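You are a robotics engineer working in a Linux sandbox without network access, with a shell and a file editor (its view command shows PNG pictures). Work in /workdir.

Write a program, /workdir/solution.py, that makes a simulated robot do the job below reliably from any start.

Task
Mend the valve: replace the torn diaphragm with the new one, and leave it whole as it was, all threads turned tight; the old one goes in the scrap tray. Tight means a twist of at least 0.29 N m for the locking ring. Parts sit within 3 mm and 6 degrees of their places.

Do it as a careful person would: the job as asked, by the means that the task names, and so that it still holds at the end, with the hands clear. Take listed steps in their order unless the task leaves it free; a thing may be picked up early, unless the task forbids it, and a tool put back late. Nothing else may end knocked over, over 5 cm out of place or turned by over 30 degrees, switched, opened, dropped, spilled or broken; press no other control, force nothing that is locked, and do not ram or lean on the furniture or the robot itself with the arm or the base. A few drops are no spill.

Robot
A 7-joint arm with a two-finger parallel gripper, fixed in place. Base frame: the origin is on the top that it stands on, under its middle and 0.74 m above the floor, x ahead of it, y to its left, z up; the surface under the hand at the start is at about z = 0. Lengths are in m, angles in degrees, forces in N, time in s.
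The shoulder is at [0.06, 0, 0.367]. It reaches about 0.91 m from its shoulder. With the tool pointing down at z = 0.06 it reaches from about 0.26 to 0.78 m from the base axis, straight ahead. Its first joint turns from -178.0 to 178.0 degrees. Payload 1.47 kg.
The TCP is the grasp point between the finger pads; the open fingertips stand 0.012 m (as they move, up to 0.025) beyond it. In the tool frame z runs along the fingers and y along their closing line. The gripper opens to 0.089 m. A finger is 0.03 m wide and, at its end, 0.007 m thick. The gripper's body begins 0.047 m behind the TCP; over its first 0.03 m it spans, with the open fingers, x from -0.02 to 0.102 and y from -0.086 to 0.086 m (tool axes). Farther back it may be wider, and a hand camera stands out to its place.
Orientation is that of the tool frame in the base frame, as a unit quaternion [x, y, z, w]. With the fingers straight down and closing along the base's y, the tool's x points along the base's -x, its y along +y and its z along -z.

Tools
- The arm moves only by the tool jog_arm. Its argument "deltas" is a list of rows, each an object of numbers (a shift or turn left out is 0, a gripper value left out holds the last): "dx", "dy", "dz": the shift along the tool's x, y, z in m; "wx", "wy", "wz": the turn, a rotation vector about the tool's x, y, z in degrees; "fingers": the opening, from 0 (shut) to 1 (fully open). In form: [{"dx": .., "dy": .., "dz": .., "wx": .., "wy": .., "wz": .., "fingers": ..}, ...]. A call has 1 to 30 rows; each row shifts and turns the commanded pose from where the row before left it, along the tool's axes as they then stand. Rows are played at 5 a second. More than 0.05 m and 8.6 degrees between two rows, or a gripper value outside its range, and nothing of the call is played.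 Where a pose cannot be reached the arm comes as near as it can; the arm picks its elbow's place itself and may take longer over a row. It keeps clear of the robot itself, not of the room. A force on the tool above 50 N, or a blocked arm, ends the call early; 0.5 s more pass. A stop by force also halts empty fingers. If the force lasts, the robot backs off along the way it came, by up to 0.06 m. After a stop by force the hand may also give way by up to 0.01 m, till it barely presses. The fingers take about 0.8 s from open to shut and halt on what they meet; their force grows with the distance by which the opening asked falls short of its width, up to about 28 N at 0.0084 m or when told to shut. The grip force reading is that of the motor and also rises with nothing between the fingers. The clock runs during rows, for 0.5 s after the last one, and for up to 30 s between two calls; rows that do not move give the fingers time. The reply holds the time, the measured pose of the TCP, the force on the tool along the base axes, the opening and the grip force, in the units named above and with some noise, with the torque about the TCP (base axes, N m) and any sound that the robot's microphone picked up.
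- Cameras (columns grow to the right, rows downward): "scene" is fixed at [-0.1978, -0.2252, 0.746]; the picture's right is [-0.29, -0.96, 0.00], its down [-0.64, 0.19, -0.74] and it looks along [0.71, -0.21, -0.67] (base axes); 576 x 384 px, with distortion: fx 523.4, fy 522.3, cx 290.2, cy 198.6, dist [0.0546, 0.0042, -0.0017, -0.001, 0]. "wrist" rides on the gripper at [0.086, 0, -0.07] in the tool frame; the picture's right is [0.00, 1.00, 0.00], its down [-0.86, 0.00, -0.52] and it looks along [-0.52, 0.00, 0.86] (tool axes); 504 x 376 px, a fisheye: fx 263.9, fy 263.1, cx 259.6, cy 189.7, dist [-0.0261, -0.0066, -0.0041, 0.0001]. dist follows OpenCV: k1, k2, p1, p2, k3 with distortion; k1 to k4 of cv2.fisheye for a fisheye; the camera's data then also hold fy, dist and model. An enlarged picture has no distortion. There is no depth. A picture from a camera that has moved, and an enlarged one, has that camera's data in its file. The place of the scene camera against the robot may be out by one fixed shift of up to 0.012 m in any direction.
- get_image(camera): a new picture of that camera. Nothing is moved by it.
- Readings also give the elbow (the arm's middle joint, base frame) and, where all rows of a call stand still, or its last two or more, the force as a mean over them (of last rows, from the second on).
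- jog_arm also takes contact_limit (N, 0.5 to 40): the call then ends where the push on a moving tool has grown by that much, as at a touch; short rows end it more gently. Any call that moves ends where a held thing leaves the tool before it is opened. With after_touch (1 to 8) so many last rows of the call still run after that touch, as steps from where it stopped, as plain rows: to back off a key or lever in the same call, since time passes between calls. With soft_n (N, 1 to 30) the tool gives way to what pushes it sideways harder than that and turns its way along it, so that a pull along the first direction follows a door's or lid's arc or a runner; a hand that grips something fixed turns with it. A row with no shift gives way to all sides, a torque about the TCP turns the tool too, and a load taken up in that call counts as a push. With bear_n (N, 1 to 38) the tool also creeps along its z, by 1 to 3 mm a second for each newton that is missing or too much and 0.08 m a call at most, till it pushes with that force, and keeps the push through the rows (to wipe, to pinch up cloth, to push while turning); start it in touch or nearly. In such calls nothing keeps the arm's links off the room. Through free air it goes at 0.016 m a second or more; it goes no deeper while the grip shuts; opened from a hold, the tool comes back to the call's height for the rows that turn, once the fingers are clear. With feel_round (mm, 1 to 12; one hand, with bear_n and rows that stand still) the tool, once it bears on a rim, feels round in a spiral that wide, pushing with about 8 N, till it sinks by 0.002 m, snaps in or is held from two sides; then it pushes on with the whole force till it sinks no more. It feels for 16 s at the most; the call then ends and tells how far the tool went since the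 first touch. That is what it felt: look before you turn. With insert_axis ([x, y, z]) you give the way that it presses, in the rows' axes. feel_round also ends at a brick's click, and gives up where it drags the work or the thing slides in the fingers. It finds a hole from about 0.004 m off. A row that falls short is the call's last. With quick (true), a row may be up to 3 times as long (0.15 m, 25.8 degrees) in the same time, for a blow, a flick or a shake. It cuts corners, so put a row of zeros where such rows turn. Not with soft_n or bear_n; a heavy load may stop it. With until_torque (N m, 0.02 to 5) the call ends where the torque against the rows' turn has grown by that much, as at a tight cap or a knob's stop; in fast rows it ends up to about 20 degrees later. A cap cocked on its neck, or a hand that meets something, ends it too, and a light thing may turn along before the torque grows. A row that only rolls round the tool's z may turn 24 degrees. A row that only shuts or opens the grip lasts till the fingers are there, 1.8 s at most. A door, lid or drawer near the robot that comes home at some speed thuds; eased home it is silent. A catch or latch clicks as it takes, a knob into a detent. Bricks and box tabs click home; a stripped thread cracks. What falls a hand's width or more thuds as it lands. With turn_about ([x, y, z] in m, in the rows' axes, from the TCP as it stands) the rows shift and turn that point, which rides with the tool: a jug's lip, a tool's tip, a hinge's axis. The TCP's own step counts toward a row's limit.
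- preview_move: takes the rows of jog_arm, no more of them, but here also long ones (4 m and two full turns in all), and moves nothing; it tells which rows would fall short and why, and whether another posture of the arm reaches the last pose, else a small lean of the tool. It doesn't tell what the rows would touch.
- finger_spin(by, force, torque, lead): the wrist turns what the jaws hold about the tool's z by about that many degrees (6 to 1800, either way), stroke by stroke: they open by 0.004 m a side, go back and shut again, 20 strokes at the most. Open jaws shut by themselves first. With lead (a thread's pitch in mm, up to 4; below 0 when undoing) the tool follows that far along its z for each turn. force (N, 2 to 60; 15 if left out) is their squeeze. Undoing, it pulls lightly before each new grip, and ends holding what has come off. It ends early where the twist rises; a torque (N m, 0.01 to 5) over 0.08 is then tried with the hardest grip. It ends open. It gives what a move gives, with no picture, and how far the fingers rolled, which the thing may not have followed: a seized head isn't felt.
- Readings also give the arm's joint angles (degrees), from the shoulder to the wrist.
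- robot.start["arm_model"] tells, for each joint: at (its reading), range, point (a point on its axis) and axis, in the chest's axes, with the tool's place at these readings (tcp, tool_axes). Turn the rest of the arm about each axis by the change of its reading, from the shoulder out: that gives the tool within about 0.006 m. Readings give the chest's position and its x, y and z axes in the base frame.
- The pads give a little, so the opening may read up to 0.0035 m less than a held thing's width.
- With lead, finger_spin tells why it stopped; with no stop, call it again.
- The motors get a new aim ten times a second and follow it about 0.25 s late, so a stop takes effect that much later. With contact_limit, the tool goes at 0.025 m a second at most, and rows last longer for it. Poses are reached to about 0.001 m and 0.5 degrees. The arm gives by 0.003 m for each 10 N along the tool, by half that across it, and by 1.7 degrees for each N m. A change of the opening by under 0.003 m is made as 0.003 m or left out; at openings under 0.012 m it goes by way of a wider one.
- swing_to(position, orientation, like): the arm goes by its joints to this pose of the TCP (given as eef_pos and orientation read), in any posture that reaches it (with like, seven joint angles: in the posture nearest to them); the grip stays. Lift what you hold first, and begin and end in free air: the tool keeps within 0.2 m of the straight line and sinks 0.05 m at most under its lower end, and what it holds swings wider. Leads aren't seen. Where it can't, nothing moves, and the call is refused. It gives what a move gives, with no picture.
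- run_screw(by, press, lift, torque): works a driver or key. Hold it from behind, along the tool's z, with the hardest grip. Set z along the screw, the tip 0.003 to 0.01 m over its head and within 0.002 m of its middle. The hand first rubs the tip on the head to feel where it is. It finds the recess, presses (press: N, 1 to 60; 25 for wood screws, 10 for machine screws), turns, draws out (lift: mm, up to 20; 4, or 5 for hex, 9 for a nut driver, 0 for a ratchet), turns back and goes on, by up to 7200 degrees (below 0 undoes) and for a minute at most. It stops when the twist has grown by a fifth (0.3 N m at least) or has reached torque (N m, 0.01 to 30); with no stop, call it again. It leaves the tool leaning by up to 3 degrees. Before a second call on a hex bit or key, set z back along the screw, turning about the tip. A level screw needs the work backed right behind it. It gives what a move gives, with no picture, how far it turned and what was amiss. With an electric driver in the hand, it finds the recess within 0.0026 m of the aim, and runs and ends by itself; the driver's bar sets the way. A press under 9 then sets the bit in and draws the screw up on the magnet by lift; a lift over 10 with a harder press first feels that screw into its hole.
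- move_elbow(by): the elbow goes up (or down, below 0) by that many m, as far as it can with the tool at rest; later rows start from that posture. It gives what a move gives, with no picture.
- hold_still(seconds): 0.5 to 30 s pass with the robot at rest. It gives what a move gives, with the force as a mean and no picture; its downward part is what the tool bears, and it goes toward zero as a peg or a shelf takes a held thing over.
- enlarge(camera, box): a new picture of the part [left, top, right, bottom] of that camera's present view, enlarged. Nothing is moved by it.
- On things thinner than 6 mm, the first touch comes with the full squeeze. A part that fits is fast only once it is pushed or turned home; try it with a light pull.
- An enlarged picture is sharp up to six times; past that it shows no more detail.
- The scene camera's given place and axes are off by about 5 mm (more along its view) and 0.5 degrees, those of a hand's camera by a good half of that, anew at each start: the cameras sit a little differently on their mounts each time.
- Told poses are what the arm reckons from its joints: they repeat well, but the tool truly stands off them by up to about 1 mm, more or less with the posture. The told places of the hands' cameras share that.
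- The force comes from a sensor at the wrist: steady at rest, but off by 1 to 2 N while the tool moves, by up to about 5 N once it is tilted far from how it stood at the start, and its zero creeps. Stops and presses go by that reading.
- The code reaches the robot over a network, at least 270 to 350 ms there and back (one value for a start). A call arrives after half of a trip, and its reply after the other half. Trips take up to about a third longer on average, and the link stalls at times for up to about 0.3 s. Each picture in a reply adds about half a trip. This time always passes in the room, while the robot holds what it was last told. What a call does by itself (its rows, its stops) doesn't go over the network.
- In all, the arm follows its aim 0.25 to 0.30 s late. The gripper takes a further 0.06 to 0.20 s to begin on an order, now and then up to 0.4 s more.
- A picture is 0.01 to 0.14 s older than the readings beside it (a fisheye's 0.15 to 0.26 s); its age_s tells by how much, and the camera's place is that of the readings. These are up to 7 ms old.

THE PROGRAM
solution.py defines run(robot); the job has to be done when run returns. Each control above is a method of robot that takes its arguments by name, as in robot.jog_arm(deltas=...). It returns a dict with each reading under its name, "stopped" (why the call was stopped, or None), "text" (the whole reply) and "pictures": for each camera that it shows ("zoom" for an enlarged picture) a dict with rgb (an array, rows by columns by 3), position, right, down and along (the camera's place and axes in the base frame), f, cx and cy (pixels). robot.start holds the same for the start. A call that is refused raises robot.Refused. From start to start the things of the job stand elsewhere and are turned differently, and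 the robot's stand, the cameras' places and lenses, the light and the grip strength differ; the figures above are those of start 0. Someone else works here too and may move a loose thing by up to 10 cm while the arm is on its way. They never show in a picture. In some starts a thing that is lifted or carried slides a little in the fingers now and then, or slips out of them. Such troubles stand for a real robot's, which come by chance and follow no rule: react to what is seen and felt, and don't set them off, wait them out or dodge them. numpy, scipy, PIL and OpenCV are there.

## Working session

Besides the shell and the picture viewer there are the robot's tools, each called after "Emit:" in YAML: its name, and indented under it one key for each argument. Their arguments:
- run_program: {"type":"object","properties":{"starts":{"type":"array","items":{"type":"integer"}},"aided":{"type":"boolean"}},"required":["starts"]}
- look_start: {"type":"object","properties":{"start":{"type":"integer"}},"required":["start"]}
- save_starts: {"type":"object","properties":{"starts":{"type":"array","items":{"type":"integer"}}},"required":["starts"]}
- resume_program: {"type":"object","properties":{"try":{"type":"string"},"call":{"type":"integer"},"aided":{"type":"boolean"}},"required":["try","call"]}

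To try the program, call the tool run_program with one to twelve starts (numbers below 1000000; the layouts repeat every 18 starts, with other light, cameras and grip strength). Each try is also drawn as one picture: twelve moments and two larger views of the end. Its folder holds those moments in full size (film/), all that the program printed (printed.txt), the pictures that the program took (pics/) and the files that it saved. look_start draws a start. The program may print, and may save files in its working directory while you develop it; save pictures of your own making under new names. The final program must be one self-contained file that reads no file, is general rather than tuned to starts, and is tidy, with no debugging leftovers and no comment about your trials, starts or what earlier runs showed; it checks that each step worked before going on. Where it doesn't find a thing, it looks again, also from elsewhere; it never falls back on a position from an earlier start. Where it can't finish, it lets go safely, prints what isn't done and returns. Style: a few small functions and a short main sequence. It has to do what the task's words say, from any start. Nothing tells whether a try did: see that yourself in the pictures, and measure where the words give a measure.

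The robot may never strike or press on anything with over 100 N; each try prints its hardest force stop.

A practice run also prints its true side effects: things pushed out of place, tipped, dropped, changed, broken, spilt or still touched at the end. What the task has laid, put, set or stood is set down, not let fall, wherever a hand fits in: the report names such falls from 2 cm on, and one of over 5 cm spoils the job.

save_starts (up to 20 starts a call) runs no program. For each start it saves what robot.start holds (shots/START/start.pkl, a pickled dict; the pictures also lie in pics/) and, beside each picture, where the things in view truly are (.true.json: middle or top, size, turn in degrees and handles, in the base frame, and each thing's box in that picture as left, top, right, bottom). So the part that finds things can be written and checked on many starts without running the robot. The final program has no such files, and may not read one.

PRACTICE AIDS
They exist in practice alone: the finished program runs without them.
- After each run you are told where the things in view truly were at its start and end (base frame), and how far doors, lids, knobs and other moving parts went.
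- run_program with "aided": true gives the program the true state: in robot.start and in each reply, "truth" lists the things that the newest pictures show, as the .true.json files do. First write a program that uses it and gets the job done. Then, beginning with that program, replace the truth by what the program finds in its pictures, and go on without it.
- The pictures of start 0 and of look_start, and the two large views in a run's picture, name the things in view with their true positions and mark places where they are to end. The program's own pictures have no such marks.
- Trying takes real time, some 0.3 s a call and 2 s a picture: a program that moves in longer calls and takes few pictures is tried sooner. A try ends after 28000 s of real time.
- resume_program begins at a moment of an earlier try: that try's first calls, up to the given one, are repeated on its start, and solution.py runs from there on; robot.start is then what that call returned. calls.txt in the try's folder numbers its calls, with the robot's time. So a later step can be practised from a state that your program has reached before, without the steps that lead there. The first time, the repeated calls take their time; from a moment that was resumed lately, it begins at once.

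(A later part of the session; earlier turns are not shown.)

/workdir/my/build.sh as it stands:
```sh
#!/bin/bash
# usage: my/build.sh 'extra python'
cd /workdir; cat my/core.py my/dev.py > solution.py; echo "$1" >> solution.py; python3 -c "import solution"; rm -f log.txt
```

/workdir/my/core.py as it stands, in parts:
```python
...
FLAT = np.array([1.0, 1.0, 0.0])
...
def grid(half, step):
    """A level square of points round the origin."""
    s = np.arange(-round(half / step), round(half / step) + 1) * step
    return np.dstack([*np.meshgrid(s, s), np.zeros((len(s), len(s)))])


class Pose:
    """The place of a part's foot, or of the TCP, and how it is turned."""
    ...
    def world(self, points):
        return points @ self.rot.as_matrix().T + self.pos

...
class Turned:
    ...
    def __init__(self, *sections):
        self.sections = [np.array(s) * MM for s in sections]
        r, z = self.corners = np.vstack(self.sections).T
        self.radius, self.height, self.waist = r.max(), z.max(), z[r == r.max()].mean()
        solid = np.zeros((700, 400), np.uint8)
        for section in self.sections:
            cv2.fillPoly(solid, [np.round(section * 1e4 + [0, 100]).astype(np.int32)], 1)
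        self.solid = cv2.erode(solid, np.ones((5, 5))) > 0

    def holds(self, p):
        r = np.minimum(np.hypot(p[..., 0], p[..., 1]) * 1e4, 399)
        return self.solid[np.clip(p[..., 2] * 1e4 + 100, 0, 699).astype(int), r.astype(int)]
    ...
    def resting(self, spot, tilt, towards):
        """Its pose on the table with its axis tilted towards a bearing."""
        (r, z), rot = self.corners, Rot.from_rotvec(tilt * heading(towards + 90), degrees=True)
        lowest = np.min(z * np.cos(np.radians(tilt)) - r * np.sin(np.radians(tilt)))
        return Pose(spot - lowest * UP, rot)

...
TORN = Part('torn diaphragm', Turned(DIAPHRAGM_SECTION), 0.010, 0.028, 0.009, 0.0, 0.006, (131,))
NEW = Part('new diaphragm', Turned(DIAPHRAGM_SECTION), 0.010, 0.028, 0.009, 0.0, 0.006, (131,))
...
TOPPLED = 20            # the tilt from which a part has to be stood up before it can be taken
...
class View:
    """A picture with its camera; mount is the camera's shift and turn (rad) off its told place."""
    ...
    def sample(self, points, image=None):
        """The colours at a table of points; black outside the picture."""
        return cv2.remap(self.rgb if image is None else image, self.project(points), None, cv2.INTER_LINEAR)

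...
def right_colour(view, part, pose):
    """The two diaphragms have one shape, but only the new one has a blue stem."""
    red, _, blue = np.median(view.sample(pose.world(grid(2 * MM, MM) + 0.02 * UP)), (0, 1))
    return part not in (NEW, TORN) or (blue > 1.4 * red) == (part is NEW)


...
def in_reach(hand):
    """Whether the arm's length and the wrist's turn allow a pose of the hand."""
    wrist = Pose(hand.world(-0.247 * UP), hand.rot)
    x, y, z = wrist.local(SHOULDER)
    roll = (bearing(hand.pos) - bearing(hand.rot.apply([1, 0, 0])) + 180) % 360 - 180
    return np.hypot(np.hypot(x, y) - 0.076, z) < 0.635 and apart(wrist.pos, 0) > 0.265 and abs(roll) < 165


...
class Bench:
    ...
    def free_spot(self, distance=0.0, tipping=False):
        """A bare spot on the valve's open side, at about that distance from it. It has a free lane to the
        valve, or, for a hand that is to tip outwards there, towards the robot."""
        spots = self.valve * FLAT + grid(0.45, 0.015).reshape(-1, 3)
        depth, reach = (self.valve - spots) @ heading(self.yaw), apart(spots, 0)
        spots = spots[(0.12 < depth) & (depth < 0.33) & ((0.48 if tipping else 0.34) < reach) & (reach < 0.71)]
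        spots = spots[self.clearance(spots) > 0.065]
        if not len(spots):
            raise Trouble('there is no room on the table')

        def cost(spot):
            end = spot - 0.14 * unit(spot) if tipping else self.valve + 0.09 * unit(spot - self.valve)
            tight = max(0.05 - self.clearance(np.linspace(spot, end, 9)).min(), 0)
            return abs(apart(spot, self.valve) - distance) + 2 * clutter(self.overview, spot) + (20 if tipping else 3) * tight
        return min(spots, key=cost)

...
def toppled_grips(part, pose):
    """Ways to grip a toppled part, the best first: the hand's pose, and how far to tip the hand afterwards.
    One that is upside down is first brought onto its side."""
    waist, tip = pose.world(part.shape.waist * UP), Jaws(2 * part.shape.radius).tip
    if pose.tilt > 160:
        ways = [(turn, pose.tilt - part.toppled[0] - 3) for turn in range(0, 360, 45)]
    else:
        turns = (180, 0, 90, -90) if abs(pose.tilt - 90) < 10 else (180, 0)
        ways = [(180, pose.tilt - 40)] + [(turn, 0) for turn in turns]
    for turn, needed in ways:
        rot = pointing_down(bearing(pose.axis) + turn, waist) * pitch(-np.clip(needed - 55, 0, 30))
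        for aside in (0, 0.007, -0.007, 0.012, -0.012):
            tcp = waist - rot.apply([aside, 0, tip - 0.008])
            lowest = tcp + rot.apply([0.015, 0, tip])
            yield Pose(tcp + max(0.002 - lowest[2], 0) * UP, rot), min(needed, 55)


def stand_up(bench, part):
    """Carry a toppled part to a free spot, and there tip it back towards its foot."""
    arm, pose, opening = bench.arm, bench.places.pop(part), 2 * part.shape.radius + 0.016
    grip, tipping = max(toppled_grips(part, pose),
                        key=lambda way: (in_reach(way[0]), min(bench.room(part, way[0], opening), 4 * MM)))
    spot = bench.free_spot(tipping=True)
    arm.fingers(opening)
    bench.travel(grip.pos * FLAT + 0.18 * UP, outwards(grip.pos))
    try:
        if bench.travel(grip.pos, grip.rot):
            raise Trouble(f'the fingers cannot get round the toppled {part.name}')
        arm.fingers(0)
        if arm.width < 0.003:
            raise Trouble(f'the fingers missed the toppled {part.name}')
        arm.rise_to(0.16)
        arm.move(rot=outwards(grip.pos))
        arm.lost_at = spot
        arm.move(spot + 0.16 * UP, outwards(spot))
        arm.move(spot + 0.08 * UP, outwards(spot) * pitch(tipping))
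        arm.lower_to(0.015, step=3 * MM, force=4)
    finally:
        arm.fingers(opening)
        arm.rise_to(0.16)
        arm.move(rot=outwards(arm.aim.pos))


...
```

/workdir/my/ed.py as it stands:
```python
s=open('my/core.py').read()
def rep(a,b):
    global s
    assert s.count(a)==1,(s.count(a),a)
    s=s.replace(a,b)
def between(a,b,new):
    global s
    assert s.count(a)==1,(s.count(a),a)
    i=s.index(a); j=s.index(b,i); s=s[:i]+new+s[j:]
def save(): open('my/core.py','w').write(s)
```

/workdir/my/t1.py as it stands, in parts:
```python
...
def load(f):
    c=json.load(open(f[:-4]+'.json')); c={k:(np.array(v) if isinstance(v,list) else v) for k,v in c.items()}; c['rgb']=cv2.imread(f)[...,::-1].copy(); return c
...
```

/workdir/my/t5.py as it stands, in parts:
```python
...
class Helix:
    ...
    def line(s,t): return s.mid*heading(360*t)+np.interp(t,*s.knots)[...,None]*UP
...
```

```bash
cd /workdir; awk '/TROUBLE 311/{f=1} f{print} /NOTFOUND/{exit}' runs/028_start131/log.txt | grep -B9 -E "RECOG.*true" | grep -v "^   #" | cut -c1-190 | head -30; echo;  awk '/INJECT torn/{f=1} f{print} /STEP fit/{exit}' runs/028_start136/log.txt | grep -v -E "SEE|stands" | cut -c1-150 | head -70
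```

```text
     stands 0.56
  SEE #318 new diaphragm recognise<_brec share 0.77 at [527.6 -395.1 18.2] tilt 131.4 dguess [0.2 -1.1 0.1] err [0.7 0.7 -0.0] ttilt 132
     stands 0.56
  SEE #318 new diaphragm recognise<_brec share 0.78 at [527.6 -395.1 18.4] tilt 131.5 dguess [0.2 0.9 0.3] err [0.6 0.7 0.1] ttilt 132
     stands 0.56
  SEE #318 new diaphragm recognise<_brec share 0.19 at [527.7 -393.8 17.7] tilt 131.0 dguess [0.3 0.2 -0.5] err [0.9 -1.2 -0.6] ttilt 132
     stands 0.30
  SEE #318 new diaphragm recognise<_brec share 0.22 at [527.0 -395.4 18.3] tilt 133.5 dguess [-0.4 0.6 0.1] err [-1.7 3.5 -0.3] ttilt 132
     stands 0.33
  RECOG new diaphragm 318 [531.4 -412.0 0.0] true none
--
     stands 0.62
  SEE #380 new diaphragm recognise<_brec share 0.82 at [527.2 -394.6 18.1] tilt 132.1 dguess [1.3 -0.7 -0.0] err [0.2 1.2 -0.3] ttilt 132
     stands 0.61
  SEE #380 new diaphragm recognise<_brec share 0.82 at [527.2 -394.6 18.1] tilt 132.1 dguess [1.3 1.3 0.0] err [0.1 1.2 -0.2] ttilt 132
     stands 0.61
  SEE #380 new diaphragm recognise<_brec share 0.82 at [527.2 -394.6 18.1] tilt 132.2 dguess [1.3 1.3 0.0] err [0.1 1.2 -0.2] ttilt 132
     stands 0.60
  SEE #380 new diaphragm recognise<_brec share 0.58 at [528.3 -393.9 17.5] tilt 144.5 dguess [0.4 0.0 -0.7] err [-0.5 -1.5 -2.5] ttilt 132
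     stands 0.62
  RECOG new diaphragm 380 [525.9 -405.9 0.0] true none

INJECT torn diaphragm row 7 of 9
   #313 t518.7 26  p[531.5 -393.4 153.7] w0.0 F[-0.2, -0.5, 0.7] M0.0 STOP NOTE heard: thud
TROUBLE 313 the torn diaphragm slipped out of the fingers
   #314 t520.2 1  p[531.5 -393.4 153.7] w16.0 F[-0.2, -0.6, 0.6] M0.0  
SEARCH torn diaphragm 314
   #315 t523.1 10  p[532.0 -392.8 339.8] w16.0 F[0.0, -0.3, 0.1] M0.0  
   #316 t524.4 zoom seconds=0.5 p[532.0 -393.0 340.1] w16.0 F[-0.1, -0.5, 0.6] M0.0  
   #318 t526.5 zoom seconds=0.5 p[532.0 -393.0 340.2] w16.0 F[-0.3, -0.3, 0.7] M0.0  
  RECOG torn diaphragm 319 [535.5 -393.4 0.0] true -> tilt 0 err [0.3 0.9 -0.5]
   #320 t528.6 1  p[554.9 -392.4 340.6] w16.0 F[0.3, -0.5, 0.5] M0.0  
   #321 t529.9 zoom seconds=0.5 p[554.8 -392.1 340.1] w16.0 F[0.0, -0.5, 0.6] M0.0  
  RECOG torn diaphragm 322 [536.3 -395.1 0.0] true -> tilt 0 err [0.3 1.1 -0.8]
FOUND torn diaphragm 322 [536.3 -394.9 3.2] tilt 0 bearing -121 err [0.3 1.1 -0.8] true [0.536, -0.396, 0.015] 0
   #323 t532.2 1  p[554.8 -392.1 340.1] w28.1 F[-0.1, -0.3, 0.8] M0.01  
   #324 t533.3 1  p[536.9 -393.8 339.0] w28.1 F[0.0, -0.7, 0.5] M0.0  
   #325 t539.8 14 contact_limit=5 p[536.2 -394.5 199.2] w28.1 F[-0.1, -0.4, 0.7] M0.0  
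   #326 t546.2 14 contact_limit=5 p[535.8 -394.6 62.8] w28.1 F[-0.4, -0.5, 0.8] M0.0  
   #327 t547.5 zoom seconds=0.5 p[535.6 -394.4 62.8] w28.1 F[-0.3, -0.7, 0.6] M0.01  
   #329 t549.1 1  p[535.6 -394.4 62.8] w28.1 F[-0.1, -0.8, 0.8] M0.01  
   #330 t550.2 1  p[535.6 -394.4 62.8] w28.1 F[-0.2, -0.7, 0.6] M0.01  
   #331 t551.3 1  p[536.1 -395.6 62.8] w28.1 F[-0.3, -0.5, 0.6] M0.0  
   #332 t552.4 1  p[536.4 -394.5 63.6] w28.1 F[-0.4, -0.6, 0.6] M0.0  
   #333 t553.6 1  p[536.1 -395.4 62.3] w28.1 F[-0.4, -0.4, 0.3] M-0.01  
   #334 t555.9 7 contact_limit=3 p[536.5 -395.3 38.7] w28.1 F[-0.5, -0.4, 0.2] M0.0  
   #335 t557.3 zoom seconds=0.5 p[536.2 -395.0 38.3] w28.1 F[-0.4, -0.6, 0.5] M0.0  
   #337 t558.9 1  p[535.3 -394.7 38.0] w28.1 F[-0.3, -0.8, 0.4] M-0.01  
   #338 t560.0 1  p[536.2 -394.9 37.9] w28.1 F[-0.1, -0.6, 0.3] M0.0  
   #339 t561.4 1  p[536.2 -394.8 37.6] w10.1 F[-0.4, -0.3, 0.4] M0.0  
   #340 t564.3 10  p[536.1 -394.8 133.9] w10.1 F[-0.5, -0.7, 0.5] M0.0  
   #341 t565.4 1  p[552.2 -408.8 133.8] w10.1 F[-0.4, -0.6, 0.3] M0.01  
   #343 t567.0 1  p[552.5 -407.4 133.6] w10.1 F[-0.3, -0.8, 0.1] M0.0  
   #344 t571.4 9 contact_limit=5 p[552.7 -407.1 45.1] w10.1 F[-0.3, -0.7, 0.2] M0.0  
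   #345 t574.0 9 contact_limit=3 p[553.1 -407.3 37.6] w10.1 F[0.2, -0.8, 1.0] M0.01 STOP 
   #346 t575.4 1  p[553.1 -407.3 37.5] w28.1 F[0.0, -0.7, 0.6] M0.01  
   #347 t576.7 2  p[552.2 -406.7 66.0] w28.1 F[-0.2, -0.7, 0.7] M0.0  
   #348 t578.1 zoom seconds=0.5 p[552.5 -407.0 66.0] w28.1 F[-0.2, -0.9, 0.4] M0.0  
   #350 t579.9 zoom seconds=0.5 p[552.5 -407.0 66.1] w28.1 F[-0.1, -0.9, 0.5] M0.0  
   #352 t581.8 zoom seconds=0.5 p[552.5 -407.0 66.1] w28.1 F[-0.2, -0.9, 0.6] M0.0  
   #354 t584.0 4  p[552.5 -406.3 133.6] w28.1 F[-0.2, -0.6, 0.0] M-0.01  
STEP fit new diaphragm call 355
```

```bash
cd /workdir; python3 - <<'E'
exec(open('my/ed.py').read())
rep('''    """The two diaphragms have one shape, but only the new one has a blue stem."""''','''    """The two diaphragms have one shape, but only the new one has a blue stem, which shows when it stands."""''')
rep("return part not in (NEW, TORN) or (blue > 1.4 * red) == (part is NEW)","return part not in (NEW, TORN) or pose.tilt > TOPPLED or (blue > 1.4 * red) == (part is NEW)")
rep("ways = [(180, pose.tilt - 40)] + [(turn, 0) for turn in turns]","ways = [(180, pose.tilt - left) for left in (40, part.shape.topples - 14)] + [(turn, 0) for turn in turns]")
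rep("""        self.solid = cv2.erode(solid, np.ones((5, 5))) > 0
""","""        self.solid = cv2.erode(solid, np.ones((5, 5))) > 0
        rows, columns = np.nonzero(solid)
        self.topples = np.degrees(np.arctan2(self.radius, np.average(rows - 100, weights=columns) / 1e4))
""")
rep("""        spots = spots[(0.12 < depth) & (depth < 0.33) & ((0.48 if tipping else 0.34) < reach) & (reach < 0.71)]
""","""        nearest, farthest = (0.48, 0.63) if tipping else (0.34, 0.71)
        spots = spots[(0.12 < depth) & (depth < 0.33) & (nearest < reach) & (reach < farthest)]
""")
rep("""    spot = bench.free_spot(tipping=True)
""","""    if not tipping:
        bench.shunned.append(pose.pos * FLAT)
    spot = bench.free_spot(tipping=True)
""")
save()
E
cd my; python3 - <<'E'
import core as c, numpy as np
for part in (c.PLATE,c.SPRING,c.NEW,c.BONNET,c.RING):
    print(part.name, part.shape.topples)
    for t in part.toppled:
      for r in (.48,.55,.63,.66):
        p=part.shape.resting(np.array([r,0,0]),t,0.)
        g=list(c.toppled_grips(part,p)); print('  ',t,r,[(round(x[0].tilt),round(x[1]),bool(c.in_reach(x[0]))) for x in g[:10:5]])
E
```

```text
support plate 79.28171064870304
   133 0.48 [(150, 55, True), (167, 55, True)]
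   133 0.55 [(150, 55, True), (167, 55, True)]
   133 0.63 [(150, 55, False), (167, 55, True)]
   133 0.66 [(150, 55, False), (167, 55, True)]
   180 0.48 [(180, 44, False), (180, 44, True)]
   180 0.55 [(180, 44, False), (180, 44, True)]
   180 0.63 [(180, 44, False), (180, 44, True)]
   180 0.66 [(180, 44, False), (180, 44, True)]
valve spring 59.17291864004144
   90 0.48 [(180, 50, True), (180, 45, True)]
   90 0.55 [(180, 50, True), (180, 45, True)]
   90 0.63 [(180, 50, True), (180, 45, True)]
   90 0.66 [(180, 50, True), (180, 45, True)]
new diaphragm 76.3562662468395
   131 0.48 [(150, 55, True), (166, 55, True)]
   131 0.55 [(150, 55, True), (166, 55, True)]
   131 0.63 [(150, 55, False), (166, 55, True)]
   131 0.66 [(150, 55, False), (166, 55, True)]
valve bonnet 59.64902473177719
   110 0.48 [(165, 55, True), (171, 55, True)]
   110 0.55 [(165, 55, True), (171, 55, True)]
   110 0.63 [(165, 55, True), (171, 55, True)]
   110 0.66 [(165, 55, True), (171, 55, True)]
locking ring 60.53370144446339
   90 0.48 [(180, 50, True), (180, 43, True)]
   90 0.55 [(180, 50, True), (180, 43, True)]
   90 0.63 [(180, 50, True), (180, 43, True)]
   90 0.66 [(180, 50, True), (180, 43, True)]
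   180 0.48 [(150, 55, False), (150, 55, True)]
   180 0.55 [(150, 55, False), (150, 55, True)]
   180 0.63 [(150, 55, False), (150, 55, True)]
   180 0.66 [(150, 55, False), (150, 55, True)]
```

```bash
cd /workdir; python3 - <<'E'
exec(open('my/ed.py').read())
rep("""        self.topples = np.degrees(np.arctan2(self.radius, np.average(rows - 100, weights=columns) / 1e4))
""","""        mass_height = np.average(rows - 100, weights=columns) / 1e4
        self.topples = np.degrees(np.arctan2(self.radius, mass_height))     # from this tilt on
""")
save()
E
my/build.sh ""
```

```text
(no output)
```

Emit:
run_program:
  starts: [115,121,137,138,139,140,141,142,143,144,145,146]
  aided: true

```text
start 115: the program ran to its end; ended at 791 s after 515 calls; force stops 0; side effects: none; picture: runs/029_start115/film.png
truly, at the start (base frame, m): new diaphragm middle [0.52, -0.428, 0.011], turned -96.0 degrees; valve bonnet middle [0.41, -0.198, 0.093], turned -45.0 degrees; locking ring middle [0.41, -0.198, 0.074], turned -45.0 degrees; valve scrap top [0.622, -0.34, 0.004], turned -45.0 degrees
truly, at the end (base frame, m): valve bonnet middle [0.411, -0.198, 0.093], turned -45.0 degrees; locking ring middle [0.41, -0.198, 0.074], turned -74.0 degrees; torn diaphragm middle [0.627, -0.34, 0.015], turned -44.0 degrees; valve scrap top [0.622, -0.34, 0.004], turned -45.0 degrees; leaflet middle [0.477, 0.023, 0.133], turned -35.0 degrees; scrap tray middle [0.622, -0.34, 0.012], turned -45.0 degrees
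The valve is mended.

start 121: the program ran to its end; ended at 762 s after 486 calls; force stops 0; side effects: none; picture: runs/029_start121/film.png
truly, at the start (base frame, m): new diaphragm middle [0.416, -0.19, 0.011], turned -90.0 degrees; valve bonnet middle [0.304, -0.233, 0.093], turned -45.0 degrees; locking ring middle [0.304, -0.233, 0.074], turned -45.0 degrees; valve scrap top [0.516, -0.375, 0.004], turned -45.0 degrees; leaflet middle [0.554, -0.095, 0.133], turned -39.0 degrees
truly, at the end (base frame, m): valve bonnet middle [0.304, -0.234, 0.093], turned -45.0 degrees; locking ring middle [0.304, -0.233, 0.074], turned -75.0 degrees; torn diaphragm middle [0.52, -0.374, 0.015], turned -45.0 degrees; valve scrap top [0.516, -0.375, 0.004], turned -45.0 degrees; leaflet middle [0.554, -0.095, 0.133], turned -39.0 degrees; scrap tray middle [0.516, -0.375, 0.012], turned -45.0 degrees
The valve is mended.

start 137: the program ran to its end; ended at 796 s after 507 calls; force stops 0; side effects: none; picture: runs/029_start137/film.png
truly, at the start (base frame, m): new diaphragm middle [0.499, -0.44, 0.011], turned -176.0 degrees; valve bonnet middle [0.481, -0.269, 0.093], turned -45.0 degrees; locking ring middle [0.481, -0.269, 0.074], turned -45.0 degrees; valve scrap top [0.693, -0.41, 0.004], turned -45.0 degrees; leaflet middle [0.614, -0.038, 0.133], turned -58.0 degrees
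truly, at the end (base frame, m): valve bonnet middle [0.481, -0.27, 0.093], turned -45.0 degrees; locking ring middle [0.481, -0.269, 0.074], turned -82.0 degrees; torn diaphragm middle [0.67, -0.4, 0.015], turned -47.0 degrees; valve scrap top [0.693, -0.41, 0.004], turned -45.0 degrees; leaflet middle [0.614, -0.038, 0.133], turned -58.0 degrees; scrap tray middle [0.693, -0.41, 0.012], turned -45.0 degrees
The valve is mended.

start 138: the program ran to its end; ended at 797 s after 484 calls; force stops 0; side effects: none; picture: runs/029_start138/film.png
truly, at the start (base frame, m): new diaphragm middle [0.356, -0.394, 0.011], turned 122.0 degrees; valve bonnet middle [0.375, -0.163, 0.093], turned -45.0 degrees; locking ring middle [0.375, -0.163, 0.074], turned -45.0 degrees; valve scrap top [0.587, -0.304, 0.004], turned -45.0 degrees
truly, at the end (base frame, m): valve bonnet middle [0.375, -0.163, 0.093], turned -46.0 degrees; locking ring middle [0.375, -0.163, 0.074], turned -68.0 degrees; torn diaphragm middle [0.589, -0.302, 0.015], turned -45.0 degrees; valve scrap top [0.587, -0.304, 0.004], turned -45.0 degrees; leaflet middle [0.591, -0.045, 0.133], turned -44.0 degrees; scrap tray middle [0.587, -0.304, 0.012], turned -45.0 degrees
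The valve is mended.

start 139: the program ran to its end; ended at 798 s after 476 calls; force stops 0; side effects: none; picture: runs/029_start139/film.png
truly, at the start (base frame, m): new diaphragm middle [0.416, -0.19, 0.011], turned -90.0 degrees; valve bonnet middle [0.304, -0.233, 0.093], turned -45.0 degrees; locking ring middle [0.304, -0.233, 0.074], turned -45.0 degrees; valve scrap top [0.516, -0.375, 0.004], turned -45.0 degrees; scrap tray middle [0.516, -0.375, 0.012], turned -45.0 degrees; leaflet middle [0.554, -0.095, 0.133], turned -39.0 degrees
truly, at the end (base frame, m): valve bonnet middle [0.304, -0.234, 0.093], turned -45.0 degrees; locking ring middle [0.304, -0.233, 0.074], turned -83.0 degrees; torn diaphragm middle [0.518, -0.372, 0.015], turned -45.0 degrees; valve scrap top [0.516, -0.375, 0.004], turned -45.0 degrees; leaflet middle [0.554, -0.095, 0.133], turned -39.0 degrees; scrap tray middle [0.516, -0.375, 0.012], turned -45.0 degrees
The valve is mended.

start 140: the program ran to its end; ended at 681 s after 456 calls; force stops 0; side effects: none; picture: runs/029_start140/film.png
truly, at the start (base frame, m): new diaphragm middle [0.362, -0.36, 0.011], turned -131.0 degrees; valve bonnet middle [0.41, -0.198, 0.093], turned -45.0 degrees; locking ring middle [0.41, -0.198, 0.074], turned -45.0 degrees; valve scrap top [0.563, -0.305, 0.004], turned 52.0 degrees
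truly, at the end (base frame, m): new diaphragm middle [0.362, -0.36, 0.011], turned -131.0 degrees; support plate middle [0.436, -0.407, 0.01], turned -86.0 degrees; valve spring middle [0.501, -0.467, 0.007], turned -45.0 degrees; valve bonnet middle [0.41, -0.438, 0.021], turned -45.0 degrees; locking ring middle [0.245, -0.289, 0.012], turned 110.0 degrees; torn diaphragm middle [0.41, -0.198, 0.077], turned -45.0 degrees; valve scrap top [0.563, -0.305, 0.004], turned 52.0 degrees; leaflet middle [0.654, -0.085, 0.133], turned -41.0 degrees; scrap tray middle [0.563, -0.305, 0.012], turned 52.0 degrees
Trying again, as the support plate slipped out of the fingers.
Trying again, as the support plate cannot be found.
Trying again, as the support plate cannot be found.
Stopped, as the support plate cannot be found. Not done: park the support plate, scrap the torn diaphragm, fit the new diaphragm, fit the support plate, fit the valve spring, fit the valve bonnet, fit the locking ring

start 141: the program ran to its end; ended at 783 s after 486 calls; force stops 0; side effects: none; picture: runs/029_start141/film.png
truly, at the start (base frame, m): new diaphragm middle [0.445, -0.517, 0.011], turned -124.0 degrees; valve bonnet middle [0.445, -0.304, 0.093], turned -45.0 degrees; locking ring middle [0.445, -0.304, 0.074], turned -45.0 degrees; valve scrap top [0.658, -0.446, 0.004], turned -45.0 degrees; leaflet middle [0.526, -0.031, 0.133], turned -49.0 degrees
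truly, at the end (base frame, m): valve bonnet middle [0.445, -0.304, 0.093], turned -45.0 degrees; locking ring middle [0.445, -0.304, 0.074], turned -76.0 degrees; torn diaphragm middle [0.634, -0.435, 0.015], turned -47.0 degrees; valve scrap top [0.658, -0.446, 0.004], turned -45.0 degrees; leaflet middle [0.526, -0.031, 0.133], turned -49.0 degrees; scrap tray middle [0.658, -0.446, 0.012], turned -45.0 degrees
The valve is mended.

start 142: the program ran to its end; ended at 726 s after 440 calls; force stops 0; side effects: none; picture: runs/029_start142/film.png
truly, at the start (base frame, m): new diaphragm middle [0.493, -0.37, 0.011], turned -64.0 degrees; valve bonnet middle [0.375, -0.375, 0.093], turned -45.0 degrees; locking ring middle [0.375, -0.375, 0.074], turned -45.0 degrees; valve scrap top [0.587, -0.516, 0.004], turned -45.0 degrees; leaflet middle [0.509, -0.169, 0.133], turned -45.0 degrees; clay plant pot middle [0.24, 0.198, 0.07], turned -115.0 degrees
truly, at the end (base frame, m): valve bonnet middle [0.374, -0.375, 0.093], turned -45.0 degrees; locking ring middle [0.375, -0.375, 0.074], turned -74.0 degrees; torn diaphragm middle [0.568, -0.503, 0.015], turned -45.0 degrees; valve scrap top [0.587, -0.516, 0.004], turned -45.0 degrees; leaflet middle [0.509, -0.169, 0.133], turned -45.0 degrees; scrap tray middle [0.587, -0.516, 0.012], turned -45.0 degrees
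The valve is mended.

start 143: the program ran to its end; ended at 721 s after 428 calls; force stops 0; side effects: none; picture: runs/029_start143/film.png
truly, at the start (base frame, m): new diaphragm middle [0.525, -0.422, 0.011], turned -169.0 degrees; valve bonnet middle [0.481, -0.269, 0.093], turned -45.0 degrees; locking ring middle [0.481, -0.269, 0.074], turned -45.0 degrees; valve scrap top [0.636, -0.49, 0.004], turned 24.0 degrees; leaflet middle [0.567, -0.025, 0.133], turned -58.0 degrees; clay plant pot middle [0.347, 0.304, 0.07], turned -115.0 degrees
truly, at the end (base frame, m): valve bonnet middle [0.48, -0.269, 0.093], turned -45.0 degrees; locking ring middle [0.481, -0.269, 0.074], turned -75.0 degrees; torn diaphragm middle [0.609, -0.487, 0.015], turned -46.0 degrees; valve scrap top [0.636, -0.49, 0.004], turned 24.0 degrees; leaflet middle [0.567, -0.025, 0.133], turned -58.0 degrees; scrap tray middle [0.636, -0.49, 0.012], turned 24.0 degrees
The valve is mended.

start 144: the program ran to its end; ended at 808 s after 531 calls; force stops 0; side effects: none; picture: runs/029_start144/film.png
truly, at the start (base frame, m): new diaphragm middle [0.406, -0.434, 0.011], turned 89.0 degrees; valve bonnet middle [0.375, -0.233, 0.093], turned -45.0 degrees; locking ring middle [0.375, -0.233, 0.074], turned -45.0 degrees; valve scrap top [0.587, -0.375, 0.004], turned -45.0 degrees; leaflet middle [0.631, -0.126, 0.133], turned -34.0 degrees
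truly, at the end (base frame, m): valve bonnet middle [0.375, -0.233, 0.093], turned -45.0 degrees; locking ring middle [0.375, -0.233, 0.074], turned -74.0 degrees; torn diaphragm middle [0.59, -0.374, 0.015], turned -45.0 degrees; valve scrap top [0.587, -0.375, 0.004], turned -45.0 degrees; leaflet middle [0.631, -0.126, 0.133], turned -34.0 degrees; scrap tray middle [0.587, -0.375, 0.012], turned -45.0 degrees
The valve is mended.

start 145: the program ran to its end; ended at 791 s after 489 calls; force stops 0; side effects: none; picture: runs/029_start145/film.png
truly, at the start (base frame, m): new diaphragm middle [0.45, -0.329, 0.011], turned 84.0 degrees; valve bonnet middle [0.481, -0.198, 0.093], turned -45.0 degrees; locking ring middle [0.481, -0.198, 0.074], turned -45.0 degrees; valve scrap top [0.625, -0.417, 0.004], turned -50.0 degrees; leaflet middle [0.722, -0.112, 0.133], turned -36.0 degrees
truly, at the end (base frame, m): valve bonnet middle [0.482, -0.198, 0.093], turned -45.0 degrees; locking ring middle [0.481, -0.198, 0.074], turned -74.0 degrees; torn diaphragm middle [0.62, -0.408, 0.015], turned -45.0 degrees; valve scrap top [0.625, -0.417, 0.004], turned -50.0 degrees; leaflet middle [0.722, -0.112, 0.133], turned -36.0 degrees; scrap tray middle [0.625, -0.417, 0.012], turned -50.0 degrees
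The valve is mended.

start 146: the program ran to its end; ended at 806 s after 528 calls; force stops 0; side effects: none; picture: runs/029_start146/film.png
truly, at the start (base frame, m): new diaphragm middle [0.271, -0.383, 0.011], turned 173.0 degrees; valve bonnet middle [0.375, -0.304, 0.093], turned -45.0 degrees; locking ring middle [0.375, -0.304, 0.074], turned -45.0 degrees; valve scrap top [0.556, -0.521, 0.004], turned 119.0 degrees
truly, at the end (base frame, m): valve bonnet middle [0.375, -0.304, 0.093], turned -39.0 degrees; locking ring middle [0.375, -0.304, 0.074], turned -74.0 degrees; torn diaphragm middle [0.549, -0.503, 0.015], turned -45.0 degrees; valve scrap top [0.556, -0.521, 0.004], turned 119.0 degrees; leaflet middle [0.482, -0.086, 0.133], turned -42.0 degrees; scrap tray middle [0.556, -0.521, 0.012], turned 119.0 degrees
Trying again, as the valve bonnet slipped out of the fingers.
The valve is mended.
```

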